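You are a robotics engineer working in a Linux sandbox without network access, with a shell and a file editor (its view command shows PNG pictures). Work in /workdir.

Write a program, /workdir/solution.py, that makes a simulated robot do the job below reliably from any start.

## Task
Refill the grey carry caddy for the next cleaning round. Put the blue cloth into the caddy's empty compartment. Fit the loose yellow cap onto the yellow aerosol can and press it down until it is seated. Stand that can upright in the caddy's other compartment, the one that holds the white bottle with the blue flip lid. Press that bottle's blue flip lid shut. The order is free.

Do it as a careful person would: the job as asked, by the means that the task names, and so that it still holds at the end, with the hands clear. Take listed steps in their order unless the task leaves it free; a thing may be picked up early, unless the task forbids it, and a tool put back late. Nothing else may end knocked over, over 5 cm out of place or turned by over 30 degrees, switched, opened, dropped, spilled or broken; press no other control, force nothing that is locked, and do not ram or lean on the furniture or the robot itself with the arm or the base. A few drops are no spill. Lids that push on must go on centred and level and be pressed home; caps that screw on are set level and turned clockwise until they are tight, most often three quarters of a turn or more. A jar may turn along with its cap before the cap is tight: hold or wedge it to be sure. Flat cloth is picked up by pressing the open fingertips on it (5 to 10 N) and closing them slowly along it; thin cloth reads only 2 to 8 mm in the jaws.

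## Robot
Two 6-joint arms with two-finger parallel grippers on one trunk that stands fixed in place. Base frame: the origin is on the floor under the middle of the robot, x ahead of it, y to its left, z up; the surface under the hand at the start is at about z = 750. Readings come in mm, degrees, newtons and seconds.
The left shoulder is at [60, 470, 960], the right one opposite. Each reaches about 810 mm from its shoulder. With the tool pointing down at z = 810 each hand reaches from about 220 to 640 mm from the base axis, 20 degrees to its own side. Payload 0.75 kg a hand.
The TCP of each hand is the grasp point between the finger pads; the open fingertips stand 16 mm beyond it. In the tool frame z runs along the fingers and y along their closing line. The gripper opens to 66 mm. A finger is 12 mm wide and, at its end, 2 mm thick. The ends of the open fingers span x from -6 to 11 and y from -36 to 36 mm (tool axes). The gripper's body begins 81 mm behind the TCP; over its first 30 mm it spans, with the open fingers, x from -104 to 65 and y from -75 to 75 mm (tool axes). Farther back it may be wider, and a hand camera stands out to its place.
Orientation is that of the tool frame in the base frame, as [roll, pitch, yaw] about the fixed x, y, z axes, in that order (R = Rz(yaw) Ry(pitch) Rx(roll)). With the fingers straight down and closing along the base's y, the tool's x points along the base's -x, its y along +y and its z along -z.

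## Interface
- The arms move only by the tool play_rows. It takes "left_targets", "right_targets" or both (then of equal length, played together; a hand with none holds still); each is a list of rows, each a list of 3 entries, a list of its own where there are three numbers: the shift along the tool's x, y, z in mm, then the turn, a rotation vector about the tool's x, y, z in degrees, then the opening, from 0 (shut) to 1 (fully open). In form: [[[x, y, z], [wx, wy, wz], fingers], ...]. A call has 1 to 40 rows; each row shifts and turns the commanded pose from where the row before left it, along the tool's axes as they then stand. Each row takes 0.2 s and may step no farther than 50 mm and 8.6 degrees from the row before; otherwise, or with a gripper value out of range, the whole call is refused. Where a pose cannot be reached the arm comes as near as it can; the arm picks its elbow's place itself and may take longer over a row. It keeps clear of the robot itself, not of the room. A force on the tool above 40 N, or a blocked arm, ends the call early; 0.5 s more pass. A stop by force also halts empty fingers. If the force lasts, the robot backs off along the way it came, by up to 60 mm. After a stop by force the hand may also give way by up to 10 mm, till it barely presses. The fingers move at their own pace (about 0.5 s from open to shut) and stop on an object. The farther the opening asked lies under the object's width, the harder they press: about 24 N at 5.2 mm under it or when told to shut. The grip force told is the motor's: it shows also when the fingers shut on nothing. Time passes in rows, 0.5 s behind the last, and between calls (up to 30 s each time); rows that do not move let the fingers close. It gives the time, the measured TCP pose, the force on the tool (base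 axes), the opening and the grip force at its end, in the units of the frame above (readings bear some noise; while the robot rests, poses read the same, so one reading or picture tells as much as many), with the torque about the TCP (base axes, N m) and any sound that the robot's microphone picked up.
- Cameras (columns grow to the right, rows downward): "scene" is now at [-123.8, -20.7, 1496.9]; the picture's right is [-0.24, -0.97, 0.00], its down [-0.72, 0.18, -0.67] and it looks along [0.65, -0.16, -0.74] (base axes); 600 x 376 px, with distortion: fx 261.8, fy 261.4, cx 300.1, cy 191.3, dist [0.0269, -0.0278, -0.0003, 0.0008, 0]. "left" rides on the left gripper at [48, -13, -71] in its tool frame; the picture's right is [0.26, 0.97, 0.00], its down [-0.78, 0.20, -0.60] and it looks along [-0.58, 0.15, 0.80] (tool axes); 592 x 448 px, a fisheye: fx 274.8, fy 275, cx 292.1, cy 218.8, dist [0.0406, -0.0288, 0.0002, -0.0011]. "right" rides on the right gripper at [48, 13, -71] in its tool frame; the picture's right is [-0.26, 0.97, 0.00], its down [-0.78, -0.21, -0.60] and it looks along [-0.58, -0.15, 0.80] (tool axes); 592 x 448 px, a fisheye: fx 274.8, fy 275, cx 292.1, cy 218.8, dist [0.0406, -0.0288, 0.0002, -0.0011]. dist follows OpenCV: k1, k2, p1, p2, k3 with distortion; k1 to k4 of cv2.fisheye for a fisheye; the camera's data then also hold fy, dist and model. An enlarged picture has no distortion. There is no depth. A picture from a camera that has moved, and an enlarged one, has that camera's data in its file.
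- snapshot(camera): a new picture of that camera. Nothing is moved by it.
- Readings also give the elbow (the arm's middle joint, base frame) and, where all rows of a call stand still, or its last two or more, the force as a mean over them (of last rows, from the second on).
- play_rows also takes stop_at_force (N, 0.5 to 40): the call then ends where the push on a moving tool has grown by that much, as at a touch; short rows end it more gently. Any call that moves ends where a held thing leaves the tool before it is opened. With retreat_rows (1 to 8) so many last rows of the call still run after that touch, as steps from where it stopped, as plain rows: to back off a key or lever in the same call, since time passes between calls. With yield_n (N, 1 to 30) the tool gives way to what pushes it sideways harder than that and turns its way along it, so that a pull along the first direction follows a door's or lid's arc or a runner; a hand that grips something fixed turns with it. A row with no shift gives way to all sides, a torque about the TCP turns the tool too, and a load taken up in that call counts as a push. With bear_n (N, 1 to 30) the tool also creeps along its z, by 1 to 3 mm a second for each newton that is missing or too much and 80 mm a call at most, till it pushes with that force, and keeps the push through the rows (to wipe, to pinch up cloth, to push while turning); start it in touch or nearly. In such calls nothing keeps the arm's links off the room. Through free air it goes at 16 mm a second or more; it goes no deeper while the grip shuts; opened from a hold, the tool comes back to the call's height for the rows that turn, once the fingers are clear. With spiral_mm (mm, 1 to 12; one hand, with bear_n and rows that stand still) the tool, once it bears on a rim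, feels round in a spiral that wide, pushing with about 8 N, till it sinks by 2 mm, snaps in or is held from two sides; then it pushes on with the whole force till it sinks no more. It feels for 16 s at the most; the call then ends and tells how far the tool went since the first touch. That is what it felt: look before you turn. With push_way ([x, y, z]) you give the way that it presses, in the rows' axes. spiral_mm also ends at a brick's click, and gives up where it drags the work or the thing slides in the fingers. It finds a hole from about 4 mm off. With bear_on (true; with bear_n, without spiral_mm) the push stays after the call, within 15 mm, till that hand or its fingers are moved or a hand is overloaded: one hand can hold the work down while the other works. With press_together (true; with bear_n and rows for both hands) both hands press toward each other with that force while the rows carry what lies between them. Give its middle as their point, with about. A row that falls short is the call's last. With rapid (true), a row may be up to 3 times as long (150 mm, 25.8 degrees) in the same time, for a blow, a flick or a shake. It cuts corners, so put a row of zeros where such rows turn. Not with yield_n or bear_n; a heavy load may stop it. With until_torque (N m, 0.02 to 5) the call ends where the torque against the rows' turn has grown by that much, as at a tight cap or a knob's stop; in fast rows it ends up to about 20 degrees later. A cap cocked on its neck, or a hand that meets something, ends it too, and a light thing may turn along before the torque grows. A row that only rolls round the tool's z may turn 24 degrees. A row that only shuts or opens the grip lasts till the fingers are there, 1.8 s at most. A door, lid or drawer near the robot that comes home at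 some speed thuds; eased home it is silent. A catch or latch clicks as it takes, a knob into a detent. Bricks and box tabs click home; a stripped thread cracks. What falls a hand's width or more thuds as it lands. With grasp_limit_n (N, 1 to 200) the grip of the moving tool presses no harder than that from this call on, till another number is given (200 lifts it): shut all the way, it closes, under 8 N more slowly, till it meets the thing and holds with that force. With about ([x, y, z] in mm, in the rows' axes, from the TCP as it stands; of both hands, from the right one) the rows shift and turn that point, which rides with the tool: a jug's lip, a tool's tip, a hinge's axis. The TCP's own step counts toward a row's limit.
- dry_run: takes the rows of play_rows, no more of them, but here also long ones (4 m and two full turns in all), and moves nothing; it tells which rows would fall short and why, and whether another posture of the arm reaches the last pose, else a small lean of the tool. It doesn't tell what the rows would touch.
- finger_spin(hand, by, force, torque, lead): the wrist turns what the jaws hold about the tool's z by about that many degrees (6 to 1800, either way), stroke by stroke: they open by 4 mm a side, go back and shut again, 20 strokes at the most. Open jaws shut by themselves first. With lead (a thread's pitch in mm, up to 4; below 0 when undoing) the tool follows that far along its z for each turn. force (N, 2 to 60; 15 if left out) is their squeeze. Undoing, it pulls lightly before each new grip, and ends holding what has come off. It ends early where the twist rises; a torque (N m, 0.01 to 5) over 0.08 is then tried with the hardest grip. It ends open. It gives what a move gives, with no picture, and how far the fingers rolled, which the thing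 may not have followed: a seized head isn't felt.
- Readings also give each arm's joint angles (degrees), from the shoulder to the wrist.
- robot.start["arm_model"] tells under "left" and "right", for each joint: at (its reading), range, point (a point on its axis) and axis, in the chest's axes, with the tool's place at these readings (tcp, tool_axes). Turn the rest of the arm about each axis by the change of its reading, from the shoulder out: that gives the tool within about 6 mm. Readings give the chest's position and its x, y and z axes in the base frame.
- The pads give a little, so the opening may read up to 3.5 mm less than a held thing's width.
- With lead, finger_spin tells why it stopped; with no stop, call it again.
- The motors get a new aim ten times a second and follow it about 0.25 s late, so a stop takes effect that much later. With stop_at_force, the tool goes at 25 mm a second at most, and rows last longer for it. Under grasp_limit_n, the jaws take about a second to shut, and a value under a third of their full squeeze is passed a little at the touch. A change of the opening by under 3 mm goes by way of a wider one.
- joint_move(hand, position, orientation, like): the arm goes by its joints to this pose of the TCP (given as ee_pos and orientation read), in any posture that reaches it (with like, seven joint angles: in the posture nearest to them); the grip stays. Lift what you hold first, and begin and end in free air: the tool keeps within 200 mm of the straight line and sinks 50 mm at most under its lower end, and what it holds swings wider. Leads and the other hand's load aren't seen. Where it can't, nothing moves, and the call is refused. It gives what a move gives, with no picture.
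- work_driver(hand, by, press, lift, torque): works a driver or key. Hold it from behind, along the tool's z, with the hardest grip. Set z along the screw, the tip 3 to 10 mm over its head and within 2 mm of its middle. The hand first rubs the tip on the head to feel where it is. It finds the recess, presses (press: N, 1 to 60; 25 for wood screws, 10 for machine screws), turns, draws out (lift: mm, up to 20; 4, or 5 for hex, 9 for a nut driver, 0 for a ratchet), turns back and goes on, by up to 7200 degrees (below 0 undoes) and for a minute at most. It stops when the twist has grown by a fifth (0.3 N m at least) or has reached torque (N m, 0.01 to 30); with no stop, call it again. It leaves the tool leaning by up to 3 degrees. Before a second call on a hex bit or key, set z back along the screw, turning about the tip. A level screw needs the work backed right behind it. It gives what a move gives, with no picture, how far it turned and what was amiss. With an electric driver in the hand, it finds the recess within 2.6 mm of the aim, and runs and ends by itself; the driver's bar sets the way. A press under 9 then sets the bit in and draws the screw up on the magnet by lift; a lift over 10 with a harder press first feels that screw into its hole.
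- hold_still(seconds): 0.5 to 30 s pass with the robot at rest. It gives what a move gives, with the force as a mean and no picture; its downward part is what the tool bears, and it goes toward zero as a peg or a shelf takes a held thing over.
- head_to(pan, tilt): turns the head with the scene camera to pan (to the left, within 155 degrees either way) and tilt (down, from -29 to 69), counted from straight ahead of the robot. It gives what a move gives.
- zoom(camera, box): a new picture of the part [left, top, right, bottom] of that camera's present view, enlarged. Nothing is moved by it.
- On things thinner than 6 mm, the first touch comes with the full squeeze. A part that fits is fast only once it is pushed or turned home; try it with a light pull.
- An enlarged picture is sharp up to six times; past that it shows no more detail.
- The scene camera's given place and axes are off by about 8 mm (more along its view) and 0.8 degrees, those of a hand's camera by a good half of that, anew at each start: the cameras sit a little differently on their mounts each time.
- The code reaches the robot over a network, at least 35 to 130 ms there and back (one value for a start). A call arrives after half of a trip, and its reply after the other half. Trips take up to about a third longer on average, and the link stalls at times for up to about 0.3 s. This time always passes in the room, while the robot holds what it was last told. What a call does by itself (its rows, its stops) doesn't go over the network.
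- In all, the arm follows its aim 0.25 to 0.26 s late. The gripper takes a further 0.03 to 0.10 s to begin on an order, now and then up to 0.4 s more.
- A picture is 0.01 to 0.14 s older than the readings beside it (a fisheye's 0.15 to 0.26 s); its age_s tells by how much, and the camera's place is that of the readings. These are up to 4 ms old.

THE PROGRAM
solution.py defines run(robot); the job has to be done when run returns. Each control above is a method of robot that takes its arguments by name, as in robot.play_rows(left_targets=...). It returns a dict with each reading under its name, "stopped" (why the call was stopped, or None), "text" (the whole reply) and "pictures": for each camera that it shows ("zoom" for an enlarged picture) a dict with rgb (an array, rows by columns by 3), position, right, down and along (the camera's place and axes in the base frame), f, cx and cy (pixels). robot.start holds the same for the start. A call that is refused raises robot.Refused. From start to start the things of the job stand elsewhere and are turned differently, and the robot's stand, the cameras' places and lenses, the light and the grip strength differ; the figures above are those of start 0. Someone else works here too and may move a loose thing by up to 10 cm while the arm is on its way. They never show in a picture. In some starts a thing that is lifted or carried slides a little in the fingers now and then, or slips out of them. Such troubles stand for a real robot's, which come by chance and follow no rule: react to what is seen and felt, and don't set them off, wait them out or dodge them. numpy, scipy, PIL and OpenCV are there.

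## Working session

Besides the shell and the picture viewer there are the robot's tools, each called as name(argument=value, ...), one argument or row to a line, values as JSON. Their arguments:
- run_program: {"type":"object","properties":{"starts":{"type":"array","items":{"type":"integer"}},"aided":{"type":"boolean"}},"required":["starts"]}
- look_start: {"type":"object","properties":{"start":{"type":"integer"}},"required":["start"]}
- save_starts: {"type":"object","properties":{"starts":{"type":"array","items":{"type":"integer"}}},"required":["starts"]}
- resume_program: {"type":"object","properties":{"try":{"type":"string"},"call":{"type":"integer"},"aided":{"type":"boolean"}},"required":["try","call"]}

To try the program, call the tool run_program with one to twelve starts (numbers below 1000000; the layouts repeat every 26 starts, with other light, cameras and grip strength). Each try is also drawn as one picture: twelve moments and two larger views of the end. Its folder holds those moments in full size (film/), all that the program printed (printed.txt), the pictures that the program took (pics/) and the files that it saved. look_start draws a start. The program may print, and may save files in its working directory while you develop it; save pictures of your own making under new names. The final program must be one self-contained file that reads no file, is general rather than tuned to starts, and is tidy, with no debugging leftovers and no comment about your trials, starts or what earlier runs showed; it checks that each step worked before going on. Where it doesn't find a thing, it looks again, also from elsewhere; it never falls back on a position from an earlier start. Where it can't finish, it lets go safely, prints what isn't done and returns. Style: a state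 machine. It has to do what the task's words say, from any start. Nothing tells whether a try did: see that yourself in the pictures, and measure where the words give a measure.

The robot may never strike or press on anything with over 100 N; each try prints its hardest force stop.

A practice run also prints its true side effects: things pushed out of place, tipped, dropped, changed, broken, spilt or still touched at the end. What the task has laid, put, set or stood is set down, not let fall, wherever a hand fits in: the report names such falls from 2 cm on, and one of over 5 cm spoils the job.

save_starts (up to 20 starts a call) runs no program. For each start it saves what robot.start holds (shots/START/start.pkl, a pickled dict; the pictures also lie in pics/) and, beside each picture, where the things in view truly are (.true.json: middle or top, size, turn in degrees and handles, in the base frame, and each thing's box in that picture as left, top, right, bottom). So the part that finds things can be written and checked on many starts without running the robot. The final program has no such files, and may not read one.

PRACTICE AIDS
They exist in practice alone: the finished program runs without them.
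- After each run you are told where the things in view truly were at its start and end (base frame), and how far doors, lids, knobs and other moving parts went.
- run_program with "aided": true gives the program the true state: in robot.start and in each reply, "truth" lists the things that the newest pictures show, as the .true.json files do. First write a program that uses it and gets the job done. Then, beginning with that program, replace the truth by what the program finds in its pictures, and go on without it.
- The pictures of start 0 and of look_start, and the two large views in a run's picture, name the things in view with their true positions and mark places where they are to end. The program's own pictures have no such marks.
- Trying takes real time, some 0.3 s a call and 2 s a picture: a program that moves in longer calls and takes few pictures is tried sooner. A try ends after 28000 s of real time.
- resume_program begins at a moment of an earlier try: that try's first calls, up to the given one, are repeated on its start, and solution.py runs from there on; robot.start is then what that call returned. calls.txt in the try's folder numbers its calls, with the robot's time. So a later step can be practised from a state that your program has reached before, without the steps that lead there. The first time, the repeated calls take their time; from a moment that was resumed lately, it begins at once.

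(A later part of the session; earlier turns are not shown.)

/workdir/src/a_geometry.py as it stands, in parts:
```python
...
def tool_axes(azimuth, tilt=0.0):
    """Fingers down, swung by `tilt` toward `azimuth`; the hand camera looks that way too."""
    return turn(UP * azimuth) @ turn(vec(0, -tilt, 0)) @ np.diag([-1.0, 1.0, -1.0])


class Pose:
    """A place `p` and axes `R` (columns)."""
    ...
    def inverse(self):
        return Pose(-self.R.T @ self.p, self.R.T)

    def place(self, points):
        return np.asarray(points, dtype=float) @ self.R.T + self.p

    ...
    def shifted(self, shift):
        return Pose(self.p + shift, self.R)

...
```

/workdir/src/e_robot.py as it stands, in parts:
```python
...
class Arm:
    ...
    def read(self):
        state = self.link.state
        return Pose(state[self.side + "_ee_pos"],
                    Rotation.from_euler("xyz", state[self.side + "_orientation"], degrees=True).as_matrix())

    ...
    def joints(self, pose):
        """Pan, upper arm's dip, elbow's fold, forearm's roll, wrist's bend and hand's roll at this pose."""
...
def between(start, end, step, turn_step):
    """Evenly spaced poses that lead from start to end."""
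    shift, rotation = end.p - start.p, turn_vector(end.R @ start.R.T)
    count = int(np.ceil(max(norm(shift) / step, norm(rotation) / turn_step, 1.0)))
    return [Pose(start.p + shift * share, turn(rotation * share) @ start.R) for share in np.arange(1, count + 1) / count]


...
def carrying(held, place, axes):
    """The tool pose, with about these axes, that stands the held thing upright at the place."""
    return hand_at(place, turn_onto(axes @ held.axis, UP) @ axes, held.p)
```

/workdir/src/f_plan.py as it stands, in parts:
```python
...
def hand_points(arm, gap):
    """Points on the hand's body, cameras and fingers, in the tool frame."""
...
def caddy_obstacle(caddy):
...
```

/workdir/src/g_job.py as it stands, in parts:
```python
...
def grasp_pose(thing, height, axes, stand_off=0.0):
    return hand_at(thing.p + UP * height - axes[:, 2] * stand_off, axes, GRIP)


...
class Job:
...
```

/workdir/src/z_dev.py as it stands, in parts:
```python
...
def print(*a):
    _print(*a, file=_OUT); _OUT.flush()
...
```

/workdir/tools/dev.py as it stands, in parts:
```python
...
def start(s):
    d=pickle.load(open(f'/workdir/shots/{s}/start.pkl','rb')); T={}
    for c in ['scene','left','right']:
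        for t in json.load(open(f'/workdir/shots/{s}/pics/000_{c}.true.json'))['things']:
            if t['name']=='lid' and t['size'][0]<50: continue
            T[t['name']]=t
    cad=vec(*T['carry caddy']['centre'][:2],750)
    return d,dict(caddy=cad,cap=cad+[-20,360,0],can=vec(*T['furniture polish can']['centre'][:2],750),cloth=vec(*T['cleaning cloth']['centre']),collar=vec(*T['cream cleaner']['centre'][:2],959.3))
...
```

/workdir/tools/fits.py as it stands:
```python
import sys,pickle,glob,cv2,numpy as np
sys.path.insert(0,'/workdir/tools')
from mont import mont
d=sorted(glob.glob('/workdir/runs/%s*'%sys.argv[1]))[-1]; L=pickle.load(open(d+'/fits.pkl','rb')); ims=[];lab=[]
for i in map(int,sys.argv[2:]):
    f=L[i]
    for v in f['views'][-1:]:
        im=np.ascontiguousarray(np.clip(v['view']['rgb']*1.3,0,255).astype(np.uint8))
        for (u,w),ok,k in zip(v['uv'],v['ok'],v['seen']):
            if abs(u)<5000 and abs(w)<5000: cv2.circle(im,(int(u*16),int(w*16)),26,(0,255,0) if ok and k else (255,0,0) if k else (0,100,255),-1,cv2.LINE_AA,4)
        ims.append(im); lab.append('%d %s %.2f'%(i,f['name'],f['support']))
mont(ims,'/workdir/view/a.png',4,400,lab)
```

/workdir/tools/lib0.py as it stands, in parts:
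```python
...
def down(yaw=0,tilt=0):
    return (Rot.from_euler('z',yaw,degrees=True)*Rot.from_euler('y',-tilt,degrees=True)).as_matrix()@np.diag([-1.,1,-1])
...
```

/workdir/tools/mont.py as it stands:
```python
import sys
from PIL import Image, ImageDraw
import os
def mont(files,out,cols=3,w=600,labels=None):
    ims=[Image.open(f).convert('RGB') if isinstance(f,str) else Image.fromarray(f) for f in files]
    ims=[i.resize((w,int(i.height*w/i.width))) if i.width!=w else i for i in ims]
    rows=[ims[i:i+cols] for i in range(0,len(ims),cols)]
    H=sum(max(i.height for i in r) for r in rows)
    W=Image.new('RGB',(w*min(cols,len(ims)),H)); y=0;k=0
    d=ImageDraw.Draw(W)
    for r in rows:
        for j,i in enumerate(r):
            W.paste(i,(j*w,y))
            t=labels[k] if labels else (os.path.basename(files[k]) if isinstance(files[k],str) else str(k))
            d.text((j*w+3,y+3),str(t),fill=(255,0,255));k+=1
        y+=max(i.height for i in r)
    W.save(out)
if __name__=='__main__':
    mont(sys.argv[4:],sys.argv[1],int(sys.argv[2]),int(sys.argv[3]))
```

```bash
cd /workdir && cut -c1-150 runs/011*/log.txt | grep -v "wide" | head -135
```

```text
   #1 3s r14 [250.0, -500.7, 1149.3] [179   0 180] F [10  0  8] g 66.0  
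   #2 5s l3 [280.7, 500.0, 1129.9] [-180    0 -180] F [12  0 10] g 66.0  
      fit1 close caddy [ 422.5 -156.1  741.7] tilt [-0.5  0.8 -0.4] sup 0.73 vis 1.00 moved [-2.6 -2.  -0.2]
lid {0: np.float64(0.5), 8: np.float64(0.41), 20: np.float64(0.36), 40: np.float64(0.45), 60: np.float64(0.53), 80: np.float64(0.53), 100: np.float64(
   chose [-0.7 10. ] merit 54.8
lid plan -0.6940683303667969 10
   #8 11s r12 [432.4, -260.6, 1057.2] [-179   16 -180] F [-12  -8  -5] g 66.0  
      fit4 calib fingers [ 5.7  1.  -0.4] tilt [ 0.2  0.1 -0.2] sup 0.88 vis 0.95 moved [ 0.7 -0.  -0.4]
      fit6 close flip_top [ 495.1 -251.   956.2] tilt [-0.7  0.4  2.7] sup 0.91 vis 1.00 moved [-1.2  0.1  1.7]
   #13 14s r6 [471.2, -246.9, 1031.2] [-179   15  180] F [-14  -8  -5] g 66.0  
      fit8 close flip_top [ 496.9 -252.1  957.2] tilt [ 0.1 -0.3  2.8] sup 0.84 vis 1.00 moved [-0.4 -0.   0.4]
   #16 16s r1 [472.6, -246.9, 1031.2] [-179   15  180] F [-12  -8  -5] g 0.0  
   #17 18s r7 [564.4, -247.7, 1030.2] [-180   10  179] F [-25 -11 -12] g 0.0  
   #18 19s r4 [562.8, -248.1, 993.7] [-179    9  179] F [27 11  6] g 0.0  
   #19 20s r2 [562.5, -248.6, 997.2] [-179   10  180] F [11  5 -2] g 0.0  
   #20 21s r2 [563.7, -246.6, 1002.1] [-180   10  180] F [12  6  0] g 0.0  
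   #21 22s r2 [561.0, -248.6, 996.4] [-179   10  179] F [-4 -3 -2] g 0.0  
   #22 24s r8 [532.0, -249.4, 1008.8] [-179   10  179] F [23 11  6] g 0.0  
[35.4 -0.  35.4]
   #24 26s r6 [512.1, -250.2, 1008.5] [-180   10  179] F [21 11  6] g 0.0  
[15.5  0.2 35.1]
   #26 28s r5 [498.2, -251.0, 1001.4] [-180   10  179] F [19  9  5] g 0.0  
[ 1.6  0.1 28. ]
   #28 29s r5 [490.1, -251.7, 994.2] [-180   10  179] F [18 11  4] g 0.0  
[-6.5 -0.2 20.8]
   #30 30s r3 [489.8, -251.8, 990.7] [-180   10  179] F [7 3 6] g 0.0  
   #31 32s r3 [489.5, -250.8, 989.0] [-180   11  179] F [7 3 6] g 0.0  !! ['heard: click']
lid pressed sound [-7.1  0.8 15.6]
   #33 33s r5 [490.2, -252.3, 1038.2] [-180   10  179] F [-13  -6  -8] g 0.0  
   #34 34s r1 [490.2, -252.0, 1040.5] [-180   10  180] F [-8 -3 -4] g 65.9  
   #35 38s r14 [245.9, -500.6, 1151.4] [-180    1 -180] F [9 0 7] g 65.9  
lid {0: np.float64(0.74), 8: np.float64(0.57), 20: np.float64(0.33), 40: np.float64(0.23), 60: np.float64(0.22), 80: np.float64(0.33), 100: np.float64
      fit12 close can [214.3 153.4 745.3] tilt [-0.1  0.1  0. ] sup 0.62 vis 1.00 moved [ 1.5  0.6 -2.8]
      fit14 close cap [407.4 204.5 747.4] tilt [ 0.1 -0.1  0. ] sup 0.82 vis 0.85 moved [ 1.3  0.3 -1.6]
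can [214.3 153.4 750. ] cap [407.4 204.5 750. ]
   chose [-37.4   8. ] merit 60.0
   #42 44s l14 [396.1, 214.9, 1017.4] [179   8 142] F [-12  11  -5] g 66.0  
      fit15 calib fingers [1.1 1.  0.1] tilt [-0.1  0.  -0.1] sup 0.82 vis 0.96 moved [-0.9 -0.   2.1]
      fit17 close cap [427.  219.1 751.6] tilt [ 0.2 -2.5  0. ] sup 0.79 vis 1.00 moved [-0.2 -0.1  0.9]
   #47 48s l9 [406.1, 226.9, 906.6] [178  10 143] F [ 2 -2  7] g 66.0  
      fit19 close cap [417.5 216.2 750.8] tilt [-0.8 -0.1  0. ] sup 0.86 vis 1.00 moved [-0.2  0.   0.8]
   #50 50s l6 [414.8, 223.9, 832.2] [179  11 143] F [ 2 -3  6] g 66.0  
   #51 51s l2 [414.5, 223.4, 831.8] [179  10 142] F [-13   9   1] g 66.0  
   #52 52s l2 [415.3, 220.8, 832.9] [179  10 142] F [-13  10   2] g 66.0  
   #53 53s l2 [414.1, 220.5, 832.1] [179  10 142] F [ 12 -10  -3] g 66.0  
      fit21 close cap [418.1 216.8 750.5] tilt [-0. -0.  0.] sup 0.86 vis 1.00 moved [-0.1  0.   0.1]
   #56 56s l6 [420.1, 217.6, 792.0] [179  10 142] F [-11   8   4] g 66.0  
   #57 56s l2 [422.3, 215.7, 791.7] [179  11 143] F [-4  5  6] g 66.0  
   #58 57s l2 [418.8, 216.7, 789.9] [179  10 142] F [ 2 -3  4] g 66.0  
   #59 58s l2 [418.6, 218.2, 790.0] [179  10 142] F [-7  5  4] g 66.0  
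      fit22 close cap [419.1 216.1 750.2] tilt [ 0.1 -0.1  0. ] sup 0.85 vis 0.94 moved [ 1.  -0.8 -0.3]
   #61 60s l2 [421.4, 216.4, 791.1] [179  11 143] F [-12   9   5] g 66.0  
   #62 61s l2 [422.5, 215.7, 791.3] [179  11 142] F [-9  8  5] g 56.0  
   #63 62s l1 [422.8, 215.6, 791.4] [178  11 143] F [-5  4  4] g 55.6  
   #64 65s l13 [423.2, 213.8, 1022.2] [178  10 142] F [  0   0 -10] g 55.6  
      fit23 close cap [421.  214.6 981.6] tilt [-0.  -0.4 -0.2] sup 0.95 vis 0.80 moved [1.8 0.1 0.5]
   chose [-64.] merit 60.0
   #66 68s l8 [271.7, 193.6, 1026.4] [178  10 116] F [ 10 -12   3] g 55.6  
      fit24 close cap [269.9 195.4 985.3] tilt [  0.4   1.7 -26.9] sup 0.89 vis 0.81 moved [ 0.7  0.4 -0.6]
      fit26 close can [220.9 160.1 747.6] tilt [0.4 1.4 0. ] sup 0.83 vis 0.87 moved [1.7 2.3 1.6]
   #70 72s l7 [228.9, 158.2, 998.4] [178  10 115] F [ 2 -1  7] g 55.6  
      fit27 close cap [228.1 159.5 957.3] tilt [  0.1  -0.2 -27.2] sup 0.94 vis 0.81 moved [ 0.4  0.2 -0.3]
      fit28 close can [224.4 159.9 748. ] tilt [-0.1  0.2  0. ] sup 0.86 vis 0.53 moved [-3.2  1.7  1.2]
   #73 74s l4 [227.4, 159.6, 970.5] [178  10 116] F [ 0 -2  6] g 55.6  
      fit29 close cap [226.3 160.4 929.5] tilt [ -0.3   0.1 -26.8] sup 0.89 vis 0.81 moved [ 0.4 -0.1 -0.2]
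      fit30 close can [225.  160.6 748.4] tilt [-0.   0.1  0. ] sup 0.89 vis 0.48 moved [-0.3  0.2  0.4]
   #76 77s l2 [227.3, 159.3, 964.3] [178  10 116] F [ 1 -2  8] g 55.6  
   #77 78s l2 [226.9, 160.2, 961.7] [178  10 116] F [ 1 -1  7] g 55.6  
   #78 79s l2 [226.3, 160.0, 959.7] [178  10 116] F [ 1 -1  7] g 55.6  
   #79 80s l2 [226.8, 159.5, 956.9] [178  10 116] F [ 1 -2  6] g 55.6  
   #80 80s l2 [226.8, 159.0, 955.7] [178  10 116] F [ 3 -3 12] g 55.6  
   #81 82s l2 [227.1, 158.2, 955.5] [178  11 116] F [ 0 -1 14] g 55.6  
   #82 83s l3 [226.4, 157.2, 954.8] [178  11 116] F [ 2 -2 17] g 55.6  !! ['heard: snap']
pressed sound [ -0.2  -3.  165.6]
   #83 84s l2 [226.3, 157.0, 954.8] [178  11 116] F [ 0  3 10] g 55.6  
   #84 85s l3 [227.1, 154.6, 955.1] [178  12 115] F [ 2 -7 19] g 55.6  
   #85 86s l3 [227.3, 153.8, 955.0] [178  12 115] F [ 2 -5 18] g 55.6  
   #86 87s l2 [227.4, 153.9, 954.9] [178  12 115] F [0 0 8] g 55.6  
   #87 88s l1 [227.4, 153.9, 954.9] [178  12 115] F [0 1 7] g 55.6  
   #88 89s l3 [227.3, 154.1, 954.6] [178  12 115] F [-1  0  5] g 66.0  
   #89 91s l6 [220.7, 162.5, 1001.8] [178  11 115] F [  1   0 -10] g 66.0  
   #90 92s l2 [219.6, 162.5, 1020.7] [178  11 115] F [  1   1 -10] g 66.0  
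   #91 96s l15 [279.2, 498.8, 1132.6] [-179    2  179] F [ 4 -2 -8] g 66.0  
      fit32 close capped_can [212.7 152.1 749.5] tilt [-0.1  0.   0. ] sup 0.59 vis 1.00 moved [-0.  -0.3  0.3]
   chose [-100   56] merit 73.5
can plan -100 56 {35: (np.float64(-111.27293225394087), -50, 110), 42: (-7.0566933520829656, -50, 95), 49: (-5.04985672119016, -85, 110), 56: (np.floa
   #94 102s l21 [232.5, 252.5, 1015.4] [179  55  78] F [1 3 6] g 66.0  
      fit34 close capped_can [212.4 172.6 743.4] tilt [1.8 3.2 0.1] sup 0.97 vis 0.68 moved [ 0.7 11.9  0.5]
   #97 104s l5 [245.5, 263.0, 963.5] [-176   55   84] F [-3 -1  4] g 66.0  
      fit36 close capped_can [226.3 161.3 744.7] tilt [-0.6  0.   0.1] sup 0.79 vis 0.80 moved [ 0.5 -1.9  0.8]
   #100 107s l5 [238.8, 220.4, 931.4] [-175   56   84] F [3 2 7] g 66.0  
   #101 108s l2 [237.1, 219.0, 932.7] [-176   55   83] F [15 -4 -5] g 66.0  
      fit38 close capped_can [224.2 164.  745. ] tilt [-0.  -0.   0.1] sup 0.96 vis 0.73 moved [ 0.  -0.4 -0.2]
   #104 111s l8 [226.2, 170.6, 897.0] [-176   55   84] F [-7  8  4] g 66.0  
   #105 112s l2 [226.3, 169.2, 898.5] [-176   55   83] F [-3  2 -9] g 66.0  
      fit39 close capped_can [221.5 168.1 742.4] tilt [1.5 0.1 0.1] sup 0.78 vis 0.69 moved [-2.6  4.  -2.6]
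   #107 113s l2 [224.0, 172.9, 896.9] [-176   56   83] F [ 9 -9 -8] g 66.0  
   #108 115s l2 [223.7, 173.1, 896.7] [-176   56   84] F [ 7 -7 -2] g 56.2  
   #109 116s l1 [222.9, 173.5, 896.4] [-176   56   83] F [ 7 -3 -3] g 55.9  
   #110 119s l12 [222.6, 174.7, 1035.0] [-175   55   84] F [  1  -2 -14] g 55.9  
      fit40 close capped_can [219.2 171.4 880.7] tilt [2.2 0.6 0.2] sup 0.72 vis 0.69 moved [-0.6  0.3 -0.3]
   #112 123s l17 [482.8, 80.0, 1046.3] [-176   57   88] F [-23  10  -8] g 55.9  
      fit41 close capped_can [479.7  71.8 889.9] tilt [0.5 0.8 4.2] sup 0.71 vis 0.67 moved [-0.2 -1.  -2.3]
      fit43 close capped_can [464.4  57.7 898.1] tilt [-0.8  1.   4.2] sup 0.78 vis 1.00 moved [-0.1  0.   0.2]
offset [14.  11.9 -8.1] tilt [-1.3  0.2  0. ]
   #116 127s l10 [497.6, -26.6, 1042.0] [-177   56   87] F [-29  23 -11] g 55.9  
      fit44 close seated_cap [478.3 -44.2 892.7] tilt [0.4 0.5 4.7] sup 0.67 vis 1.00 moved [-2.5  2.  -0.9]
over [ 54.9 112.3 142.7] 0.6712328767123288
   #118 128s l8 [497.6, -26.6, 998.8] [-175   55   89] F [-27  18  -8] g 55.9  !! ['stops so far: 1, the hardest at 40 N', 'stopped in row 4 (left han
Traceback (most recent call last):
  File "solution.py", line 1323, in run
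    _run(robot)
    ~~~~^^^^^^^
  File "solution.py", line 1272, in run
    J.pick_can(); J.stand_can(); J.park(J.left)
                  ~~~~~~~~~~~^^
  File "solution.py", line 1202, in stand_can
    arm.move(down.shifted(UP * 60), step=12.0)
    ~~~~~~~~^^^^^^^^^^^^^^^^^^^^^^^^^^^^^^^^^^
  File "solution.py", line 859, in move
    raise Setback(f"the {self.side} arm was stopped: {reply['stopped']}")
<run_path>.Setback: the left arm was stopped: stopped in row 4 (left hand): the force on the tool passed its limit at 40 N (the readings are from afte
```

View /workdir/runs/011_start3/film.png

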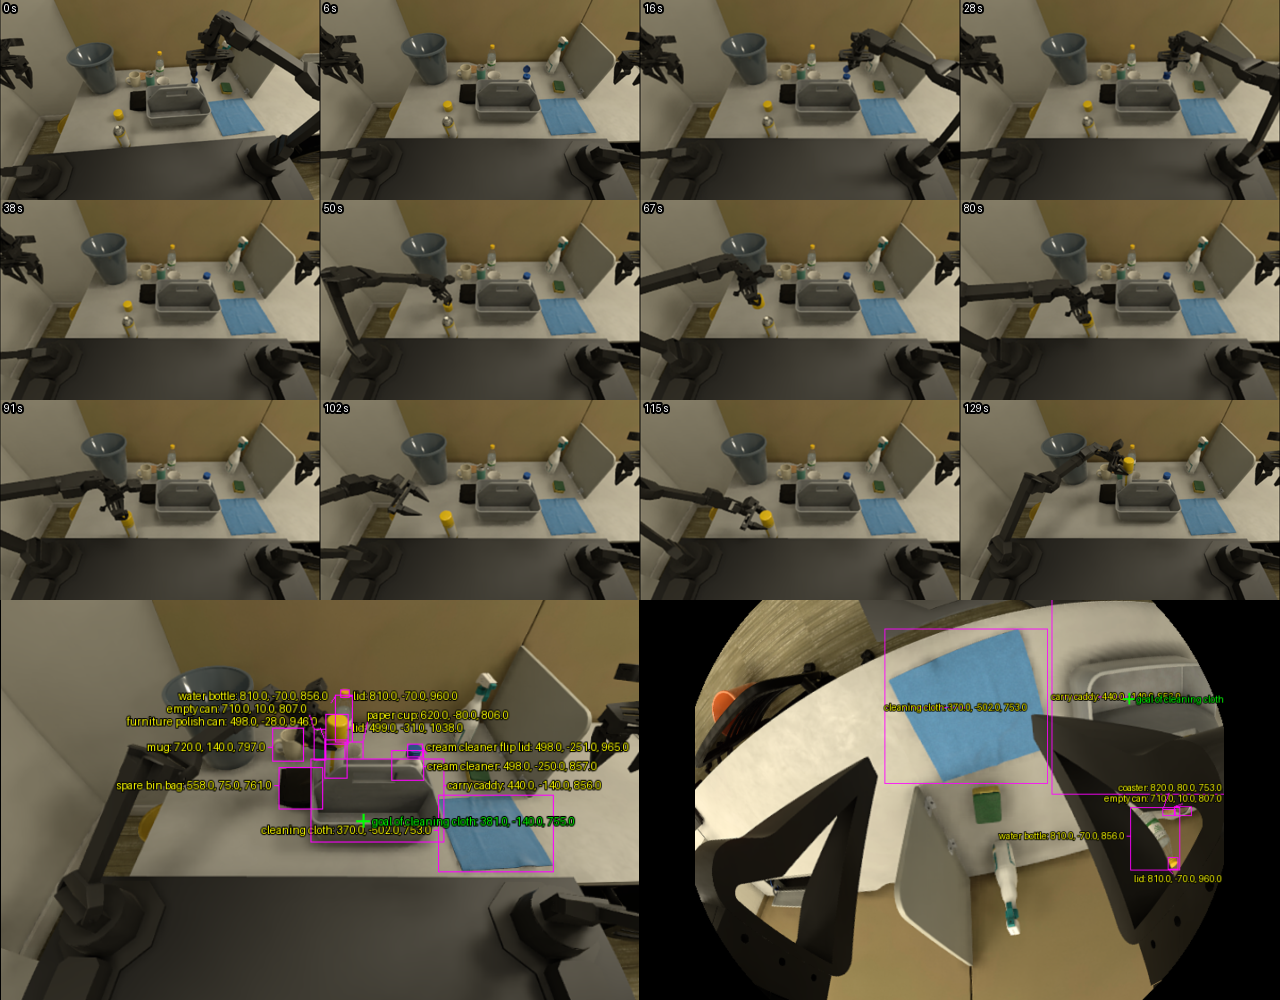

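```bash
cd /workdir && cat > tools/t10.py <<'EOF'
exec(open('/workdir/tools/dev.py').read())
d,T=start(3)
class Rb: start=d
J=Job(Rb()); arm=J.left; cad=Pose((440,-140,750)); ob=caddy_obstacle(cad); can=Pose((0,0,750))
for gz,gap in ((146,66),(152,66)):
  print('grip z',gz)
  for tilt in (42,49,56,63,70):
    held=grasp_pose(can,gz,tool_axes(0,tilt)).inverse()@can; row=[]
    for az in (-95,-85,-75,-65,-55,-45):
        best=None
        for x in (58.5,66):
          for y in (105,118):
            A=tool_axes(az,tilt); top=carrying(held,cad.place((x,128,138)),A); down=carrying(held,cad.place((x,y,4.5)),A)
            ps=between(top,down,10,10)+between(down,down.shifted(-down.axis*70),10,10)
            room=min(ob(p.place(hand_points(arm,gap))).min() for p in ps); q=arm.joints(top); q2=arm.joints(down)
            c=(round(room),x,y,round(q[2]),round(min(q[4],q2[4])))
            if best is None or c>best: best=c
        row.append('%4d:r%3d x%d y%d f%2d b%2d'%((az,)+best))
    print(tilt,' '.join(row))
EOF
python3 tools/t10.py; python3 tools/fits.py 011 34 38 39 41 43 44 6 8
```

```text
grip z 146
42  -95:r 14 x66 y118 f 0 b65  -85:r  8 x66 y118 f14 b54  -75:r  2 x66 y118 f29 b44  -65:r -3 x66 y118 f36 b36  -55:r -4 x66 y118 f40 b32  -45:r -5 x66 y118 f41 b30
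49  -95:r 15 x66 y118 f 9 b60  -85:r  7 x66 y118 f31 b48  -75:r  1 x66 y118 f42 b37  -65:r -4 x66 y118 f48 b27  -55:r -5 x66 y118 f51 b20  -45:r -5 x66 y118 f52 b18
56  -95:r 15 x66 y118 f27 b57  -85:r  6 x66 y118 f42 b45  -75:r  0 x66 y118 f51 b33  -65:r -5 x66 y118 f57 b21  -55:r -5 x66 y118 f60 b10  -45:r -5 x66 y118 f61 b 6
63  -95:r 14 x66 y118 f36 b56  -85:r  6 x66 y118 f49 b44  -75:r -2 x66 y118 f58 b32  -65:r -4 x58 y118 f66 b21  -55:r -4 x66 y118 f67 b11  -45:r -5 x66 y118 f68 b 7
70  -95:r 13 x66 y118 f42 b58  -85:r  5 x66 y118 f55 b46  -75:r -4 x58 y118 f66 b36  -65:r -5 x66 y118 f70 b24  -55:r -5 x66 y118 f73 b11  -45:r -5 x66 y118 f74 b 3
grip z 152
42  -95:r 15 x66 y118 f 0 b66  -85:r 10 x66 y118 f10 b55  -75:r  3 x66 y118 f27 b45  -65:r -1 x66 y118 f35 b37  -55:r -3 x58 y118 f41 b31  -45:r -4 x66 y118 f39 b31
49  -95:r 16 x66 y118 f 0 b61  -85:r 10 x66 y118 f30 b48  -75:r  2 x66 y118 f40 b37  -65:r -2 x66 y118 f47 b28  -55:r -5 x66 y118 f50 b20  -45:r -5 x66 y118 f51 b19
56  -95:r 16 x66 y118 f25 b57  -85:r  8 x66 y118 f40 b45  -75:r  1 x66 y118 f50 b33  -65:r -4 x58 y118 f58 b21  -55:r -4 x66 y118 f59 b11  -45:r -5 x66 y118 f60 b 7
63  -95:r 15 x66 y118 f34 b57  -85:r  7 x66 y118 f48 b44  -75:r  1 x66 y118 f57 b33  -65:r -4 x58 y118 f65 b21  -55:r -4 x66 y118 f67 b10  -45:r -4 x66 y118 f67 b 6
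70  -95:r 15 x66 y118 f41 b58  -85:r  6 x66 y118 f54 b46  -75:r -2 x66 y118 f63 b36  -65:r -5 x66 y118 f69 b24  -55:r -5 x66 y118 f72 b11  -45:r -5 x66 y118 f73 b 3
```

View /workdir/view/a.png

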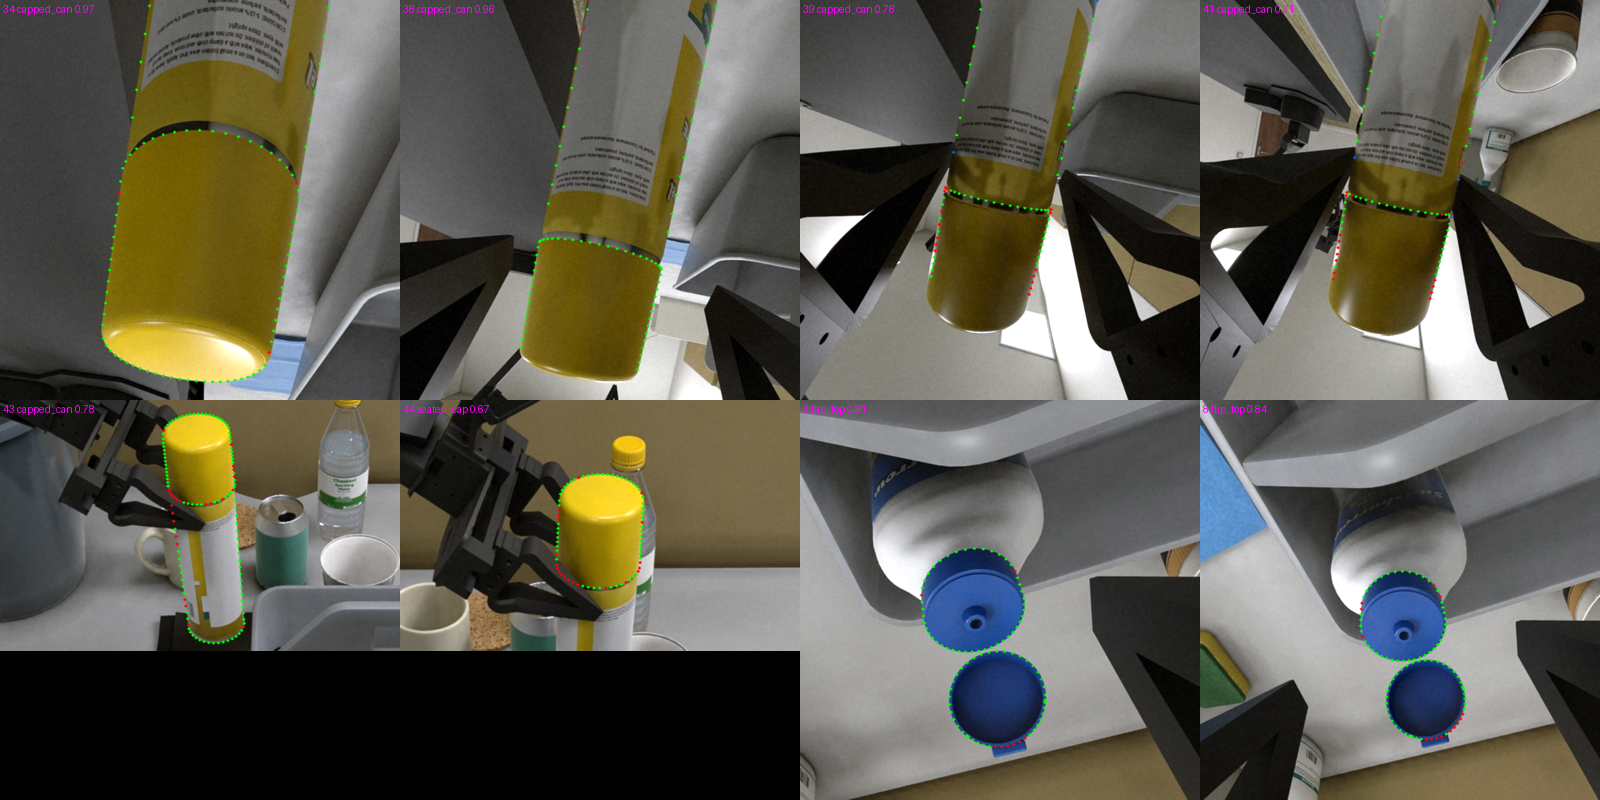

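```bash
cd /workdir && cat build.sh && wc -l src/*.py && cat src/a_geometry.py src/b_fit.py
```

```text
#!/bin/bash
# build.sh [final | dev | experiment.py]
cd /workdir
case "$1" in
  final) cat src/[a-y]_*.py > solution.py;;
  dev) cat src/[a-y]_*.py src/z_dev.py > solution.py;;
  *) cat src/[a-y]_*.py "$1" src/z_dev.py > solution.py;;
esac
python3 -c "import ast;ast.parse(open('/workdir/solution.py').read())"
  189 src/a_geometry.py
  163 src/b_fit.py
  162 src/c_models.py
  126 src/d_find.py
  260 src/e_robot.py
   69 src/f_plan.py
  292 src/g_job.py
   54 src/z_dev.py
 1315 total
import cv2
import numpy as np
from scipy.optimize import least_squares
from scipy.spatial.transform import Rotation

AHEAD, LEFT, UP = np.eye(3)
TABLE_Z = 750.0


# ---------------------------------------------------------------- geometry

def vec(*values):
    return np.array(values, dtype=float)


def norm(v):
    return float(np.linalg.norm(v))


def unit(v):
    return v / np.maximum(np.linalg.norm(v, axis=-1, keepdims=True), 1e-9)


def turn(rotvec):
    """Rotation matrix of a rotation vector in degrees."""
    return Rotation.from_rotvec(rotvec, degrees=True).as_matrix()


def turn_vector(matrix):
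    return Rotation.from_matrix(matrix).as_rotvec(degrees=True)


def turn_onto(a, b):
    """Smallest rotation that takes direction a to direction b."""
    return turn(unit(np.cross(a, b)) * angle_between(a, b))


def angle_between(a, b):
    return float(np.degrees(np.arctan2(norm(np.cross(a, b)), np.dot(a, b))))


def heading(azimuth):
    return vec(np.cos(np.radians(azimuth)), np.sin(np.radians(azimuth)), 0.0)


def azimuth_of(v):
    return float(np.degrees(np.arctan2(v[1], v[0])))


def wrap(angle, period=360.0):
    return (angle + period / 2) % period - period / 2


def tool_axes(azimuth, tilt=0.0):
    """Fingers down, swung by `tilt` toward `azimuth`; the hand camera looks that way too."""
    return turn(UP * azimuth) @ turn(vec(0, -tilt, 0)) @ np.diag([-1.0, 1.0, -1.0])


class Pose:
    """A place `p` and axes `R` (columns)."""

    def __init__(self, p, R=None):
        self.p = np.array(p, dtype=float)
        self.R = np.eye(3) if R is None else np.array(R, dtype=float)

    def __matmul__(self, other):
        return Pose(self.place(other.p), self.R @ other.R)

    def inverse(self):
        return Pose(-self.R.T @ self.p, self.R.T)

    def place(self, points):
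        return np.asarray(points, dtype=float) @ self.R.T + self.p

    def local(self, points):
        return (np.asarray(points, dtype=float) - self.p) @ self.R

    def shifted(self, shift):
        return Pose(self.p + shift, self.R)

    @property
    def axis(self):
        return self.R[:, 2]

    @property
    def yaw(self):
        return azimuth_of(self.R[:, 0])


# ---------------------------------------------------------------- pictures

class Lens:
    """Maps points in a camera's axes to pixels."""

    def __init__(self, picture):
        self.model, self.dist = picture.get("model"), picture.get("dist")
        self.focal = vec(picture["f"], picture.get("fy", picture["f"]))
        self.centre = vec(picture["cx"], picture["cy"])
        self.size = vec(*np.shape(picture["rgb"])[1::-1])

    def project(self, points):
        x, y, z = np.moveaxis(points, -1, 0)
        k = self.dist
        if self.model == "fisheye":
            r = np.hypot(x, y) + 1e-9
            t = np.minimum(np.arctan2(r, z), 1.4)
            scale = t * (1 + k[0] * t ** 2 + k[1] * t ** 4 + k[2] * t ** 6 + k[3] * t ** 8) / r
            a, b = x * scale, y * scale
        else:
            a, b = x / np.maximum(z, 1e-3), y / np.maximum(z, 1e-3)
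            if self.model is not None:
                r2 = np.minimum(a * a + b * b, 2.2)
                scale = 1 + k[0] * r2 + k[1] * r2 ** 2 + k[4] * r2 ** 3
                a, b = (a * scale + 2 * k[2] * a * b + k[3] * (r2 + 2 * a * a),
                        b * scale + 2 * k[3] * a * b + k[2] * (r2 + 2 * b * b))
        return np.stack([a, b], axis=-1) * self.focal + self.centre


def camera_pose(picture):
    u, _, v = np.linalg.svd(np.array([picture[k] for k in ("right", "down", "along")], dtype=float).T)
    return Pose(picture["position"], u @ v)


class View:
    """A picture, freed of its colour cast, with the pose of its camera and the cones in which that is blind."""

    def __init__(self, picture, cast=1.0, pose=None, blind=()):
        self.lens, self.blind = Lens(picture), blind
        self.pose = camera_pose(picture) if pose is None else pose
        self.rgb = cv2.GaussianBlur(np.asarray(picture["rgb"], dtype=np.float32) / np.float32(cast), (0, 0), 0.7)
        self.usable = np.ones(self.rgb.shape[:2], dtype=np.uint8)
        if self.lens.model == "fisheye":
            rows, columns = np.indices(self.usable.shape)
            self.usable[np.hypot(columns - picture["cx"], rows - picture["cy"]) > 1.09 * picture["f"]] = 0

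    def project(self, points):
        return self.lens.project(self.pose.local(points))

    def sample(self, points):
        """Colours at these points, and whether each lies in the usable part of the picture."""
        uv = np.clip(self.project(points), -9.0, 9999.0).astype(np.float32)
        flat = uv.reshape(-1, 2)
        padded = np.pad(flat, ((0, -len(flat) % 512), (0, 0))).reshape(-1, 512, 2)
        colour = cv2.remap(self.rgb, padded, None, cv2.INTER_LINEAR, borderMode=cv2.BORDER_REPLICATE)
        seen = cv2.remap(self.usable, padded, None, cv2.INTER_NEAREST)
        seen = seen.ravel()[:len(flat)].reshape(uv.shape[:-1]) > 0
        for planes in self.blind:
            seen &= (unit(self.pose.local(points)) @ planes.T).max(axis=-1) > 0.008
        return colour.reshape(-1, 3)[:len(flat)].reshape(uv.shape[:-1] + (3,)), seen


def shadow(points):
    """The planes that bound what a convex thing hides from a camera, in whose axes its points are given."""
    rays = unit(points)
    corners = rays[cv2.convexHull((rays[:, :2] / rays[:, 2:]).astype(np.float32), returnPoints=False).ravel()]
    normals = unit(np.cross(corners, np.roll(corners, 1, axis=0)))
    return -normals * np.sign(normals @ rays.mean(axis=0))[:, None]


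def colour_cast(picture):
    """The colour that grey things have in this picture."""
    pixels = cv2.blur(np.asarray(picture["rgb"], dtype=np.float32), (3, 3)).reshape(-1, 3)
    top = pixels.max(axis=1)
    grey = pixels[(top > 70) & (top < 245) & (top - pixels.min(axis=1) < 0.38 * top)]
    return np.median(grey / grey.mean(axis=1, keepdims=True), axis=0) if len(grey) > 500 else np.ones(3)


def ramp(value, low, high):
    return np.clip((value - low) / (high - low), 0.0, 1.0)


def yellowness(rgb):
    r, g, b = np.moveaxis(rgb, -1, 0)
    return ramp((np.minimum(r, g) - b) / (np.maximum(r, g) + 12.0), 0.15, 0.6)


def blueness(rgb):
    """The deep blue of the bottle's collar and lid."""
    r, g, b = np.moveaxis(rgb, -1, 0)
    return ramp((b - r) / (b + 8.0), 0.2, 0.5) * ramp((b - g) / (b + 8.0), 0.26, 0.36)


def is_cloth(rgb):
    r, g, b = np.moveaxis(rgb, -1, 0)
    return (b > 25) & (r < 0.64 * b) & (g > 0.645 * b) & (g < 0.85 * b)


def brightness(rgb):
    return np.log(rgb.mean(axis=-1) + 8.0)


# ---------------------------------------------------------------- fitting outlines to pictures

class Outline:
    """Edge points of a model: place, direction of the edge, and the side on which its colour fades."""

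    def __init__(self, eye, parts):
        parts = [part for part in parts if len(part[1])]
        self.colour = np.concatenate([np.full(len(p), COLOURS.index(c)) for c, p, _, _ in parts])
        self.points = np.concatenate([p for _, p, _, _ in parts])
        self.along = unit(np.concatenate([np.broadcast_to(t, p.shape) for _, p, t, _ in parts]))
        outward = np.concatenate([np.broadcast_to(o, p.shape) for _, p, _, o in parts])
        across = unit(np.cross(self.points - eye, self.along))
        self.across = across * np.sign(np.sum(across * outward, axis=1))[:, None]


def darkness(rgb):
    return np.clip(rgb.max(axis=-1), 0.0, 90.0) / -50.0


def contrast(rgb):
    """Marks edges that may show as any change of colour."""
    return np.zeros(rgb.shape[:-1], dtype=np.float32)


COLOURS = [yellowness, blueness, brightness, darkness, contrast]


def line(colour, start, end, outward, count):
    start, end = np.asarray(start, dtype=float), np.asarray(end, dtype=float)
    return colour, start + np.linspace(0, 1, count)[:, None] * (end - start), end - start, np.asarray(outward, float)


def arc(colour, radius, z, middle, half_angle, outward, count):
    """Part of a circle round the model's axis; `outward` is (radial, axial)."""
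    a = middle + np.linspace(-half_angle, half_angle, count)
    radial = np.stack([np.cos(a), np.sin(a), 0 * a], axis=1)
    return colour, radial * radius + UP * z, np.cross(UP, radial), radial * outward[0] + UP * outward[1]


def facing(eye, radius):
    """Middle and half width of the side of a cylinder that faces the eye."""
    return np.arctan2(eye[1], eye[0]), np.arccos(min(radius / max(np.hypot(eye[0], eye[1]), 1e-6), 1.0))


def cylinder_sides(colour, eye, radius, low, high, count, taper=0.0):
    """Both silhouette lines of a cylinder whose radius shrinks by `taper` for each mm of height."""
    middle, half = facing(eye, radius - taper * eye[2])
    if half < 0.2:
        return []
    sides = [heading(np.degrees(middle + s * half)) for s in (-1, 1)]
    return [line(colour, side * (radius - taper * low) + UP * low, side * (radius - taper * high) + UP * high,
                 side, count) for side in sides]


def rounded_edge(colour, eye, radius, top, fillet, count, slopes=(0.1, np.pi / 2)):
    """Silhouette of a cylinder's rounded top edge, where its surface faces upward by an angle within `slopes`."""
    a = np.arctan2(eye[1], eye[0]) + np.pi + np.linspace(-np.pi, np.pi, count, endpoint=False)
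    radial = np.stack([np.cos(a), np.sin(a), 0 * a], axis=1)
    core = radial * (radius - fillet) + UP * (top - fillet)
    out, up = np.sum((eye - core) * radial, axis=1), (eye - core)[:, 2]
    slope = np.arctan2(up, out) - np.arccos(np.minimum(fillet / np.hypot(out, up), 1.0))
    slope = np.radians(wrap(np.degrees(slope)))
    keep = (slope > slopes[0]) & (slope < slopes[1])
    normal = radial * np.cos(slope)[:, None] + UP * np.sin(slope)[:, None]
    return colour, (core + normal * fillet)[keep], np.cross(UP, radial)[keep], normal[keep]


def channels(outline, rgb):
    """Each edge point's own colour measure; the first axis of `rgb` runs over the points."""
    values = np.zeros(rgb.shape[:-1], dtype=np.float32)
    for index in np.unique(outline.colour):
        values[outline.colour == index] = COLOURS[index](rgb[outline.colour == index])
    return values


def find_edges(view, pose, outline, reach):
    """Offset (mm) and strength of the model's edge near each outline point, and which points are in view."""
    points, across, along = pose.place(outline.points), outline.across @ pose.R.T, outline.along @ pose.R.T
    pixel = 1.0 / np.maximum(np.linalg.norm(view.project(points + across) - view.project(points), axis=1), 1e-3)
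    step = np.maximum(0.75 * pixel, reach / 14.0)
    ticks = np.arange(-17, 18)
    grid = (points[:, None, None] + (step[:, None] * ticks)[..., None, None] * across[:, None, None]
            + (step[:, None, None, None] * vec(-2, 0, 2)[:, None]) * along[:, None, None])
    rgb, seen = view.sample(grid)
    rgb, seen = rgb.mean(axis=2), seen.all(axis=2)
    values = channels(outline, rgb)
    fall = (values[:, :-4] + values[:, 1:-3] - values[:, 3:-1] - values[:, 4:]) / 2
    change = np.linalg.norm(np.sqrt(rgb[:, 1:-3] + 4) - np.sqrt(rgb[:, 3:-1] + 4), axis=2)
    fall = np.where((outline.colour == COLOURS.index(contrast))[:, None], 0.15 * change, fall)
    fall = np.where(seen[:, :-4] & seen[:, 4:], np.maximum(fall, 0.0), 0.0)
    response = np.sqrt(fall) * change
    distance = ticks[2:-2] * step[:, None] / np.maximum(reach, 2.5 * step)[:, None]
    best = 1 + np.argmax((response * np.exp(-distance ** 2) * (np.abs(distance) < 1.2))[:, 1:-1], axis=1)
    rows = np.arange(len(best))
    before, peak, after = (response[rows, best + i] for i in (-1, 0, 1))
    offset = (ticks[2:-2][best] + np.clip(0.5 * (after - before) / np.maximum(2 * peak - before - after, 1e-6), -1, 1))
    strength = np.where(peak >= np.maximum(before, after), fall[rows, best], 0.0)
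    return offset * step, strength, seen[:, 14:21].all(axis=1), pixel


class Fit:
    """A fitted pose, the share of its visible outline that the pictures confirm, and the share that is visible."""

    def __init__(self, pose, support, visible):
        self.pose, self.support, self.visible = pose, support, visible


def refine(views, model, pose, spread, reaches=(5, 4, 3, 2, 1.5, 1), prior=None):
    """Fits the model's outline to edges; `spread` is the prior's freedom (x, y, z in mm, three turns in degrees)."""
    prior = pose if prior is None else prior
    support = visible = 0.0
    for reach in reaches:
        found = []
        for view in views:
            eye = pose.local(view.pose.p)
            outline = Outline(eye, model(eye))
            offset, strength, seen, pixel = find_edges(view, pose, outline, reach)
            arm, across = outline.points @ pose.R.T, outline.across @ pose.R.T
            found.append((np.hstack([across, np.radians(np.cross(arm, across))]), offset,
                          np.clip(strength / 0.12 - 0.3, 0.0, 1.0) * seen, seen, pixel))
        jacobian, offset, weight, seen, pixel = (np.concatenate(column) for column in zip(*found))
        noise = np.maximum(0.8 * pixel, 0.2)
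        drift = np.concatenate([pose.p - prior.p, turn_vector(pose.R @ prior.R.T)])
        stiffness = np.diag(1.0 / np.asarray(spread, dtype=float) ** 2)
        move = np.zeros(6)
        for width in (1.2, 0.9, 0.7, 0.5, 0.5):
            error = (offset - jacobian @ move) / np.maximum(width * reach, 2.5 * noise)
            w = weight * np.maximum(1 - error ** 2, 0.0) ** 2 / (3 * noise) ** 2
            move = np.linalg.solve((jacobian.T * w) @ jacobian + stiffness, (jacobian.T * w) @ offset - stiffness @ drift)
        pose = Pose(pose.p + move[:3], turn(move[3:]) @ pose.R)
        agrees = (np.abs(offset - jacobian @ move) < np.maximum(2 * noise, 0.7)) & (weight > 0.5)
        support, visible = agrees.sum() / max(seen.sum(), 0.3 * len(seen)), seen.mean()
    return Fit(pose, support, visible)


def outline_scores(view, model, pose, shifts, width, ceiling=0.6):
    """How well the colours fall off across the outline when the model is moved by each of the shifts."""
    eye = pose.local(view.pose.p)
    outline = Outline(eye, model(eye))
    points, across = pose.place(outline.points), outline.across @ pose.R.T * width
    inner, seen = view.sample((points - across)[:, None] + shifts)
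    outer, seen_too = view.sample((points + across)[:, None] + shifts)
    fall = np.clip(channels(outline, inner) - channels(outline, outer), -0.3 * ceiling, ceiling) / ceiling
    change = 0.4 * ramp(np.linalg.norm(np.sqrt(inner + 4) - np.sqrt(outer + 4), axis=2), 0.3, 2.5)
    fall = np.where((outline.colour == COLOURS.index(contrast))[:, None], change, fall)
    seen &= seen_too
    return (fall * seen).sum(axis=0) / np.maximum(seen.sum(axis=0), 0.6 * len(points))


def level_grid(radius, step):
    ticks = np.arange(-round(radius / step), round(radius / step) + 1) * float(step)
    return np.array([(x, y, 0.0) for x in ticks for y in ticks])


def peaks(scores, places, count, apart):
    """Indices of the best scores whose places lie well apart."""
    scores, chosen = scores.copy(), []
    while len(chosen) < count and scores.max() > 0:
        chosen.append(int(np.argmax(scores)))
        scores[np.linalg.norm(places - places[chosen[-1]], axis=1) < apart] = 0
    return chosen
```

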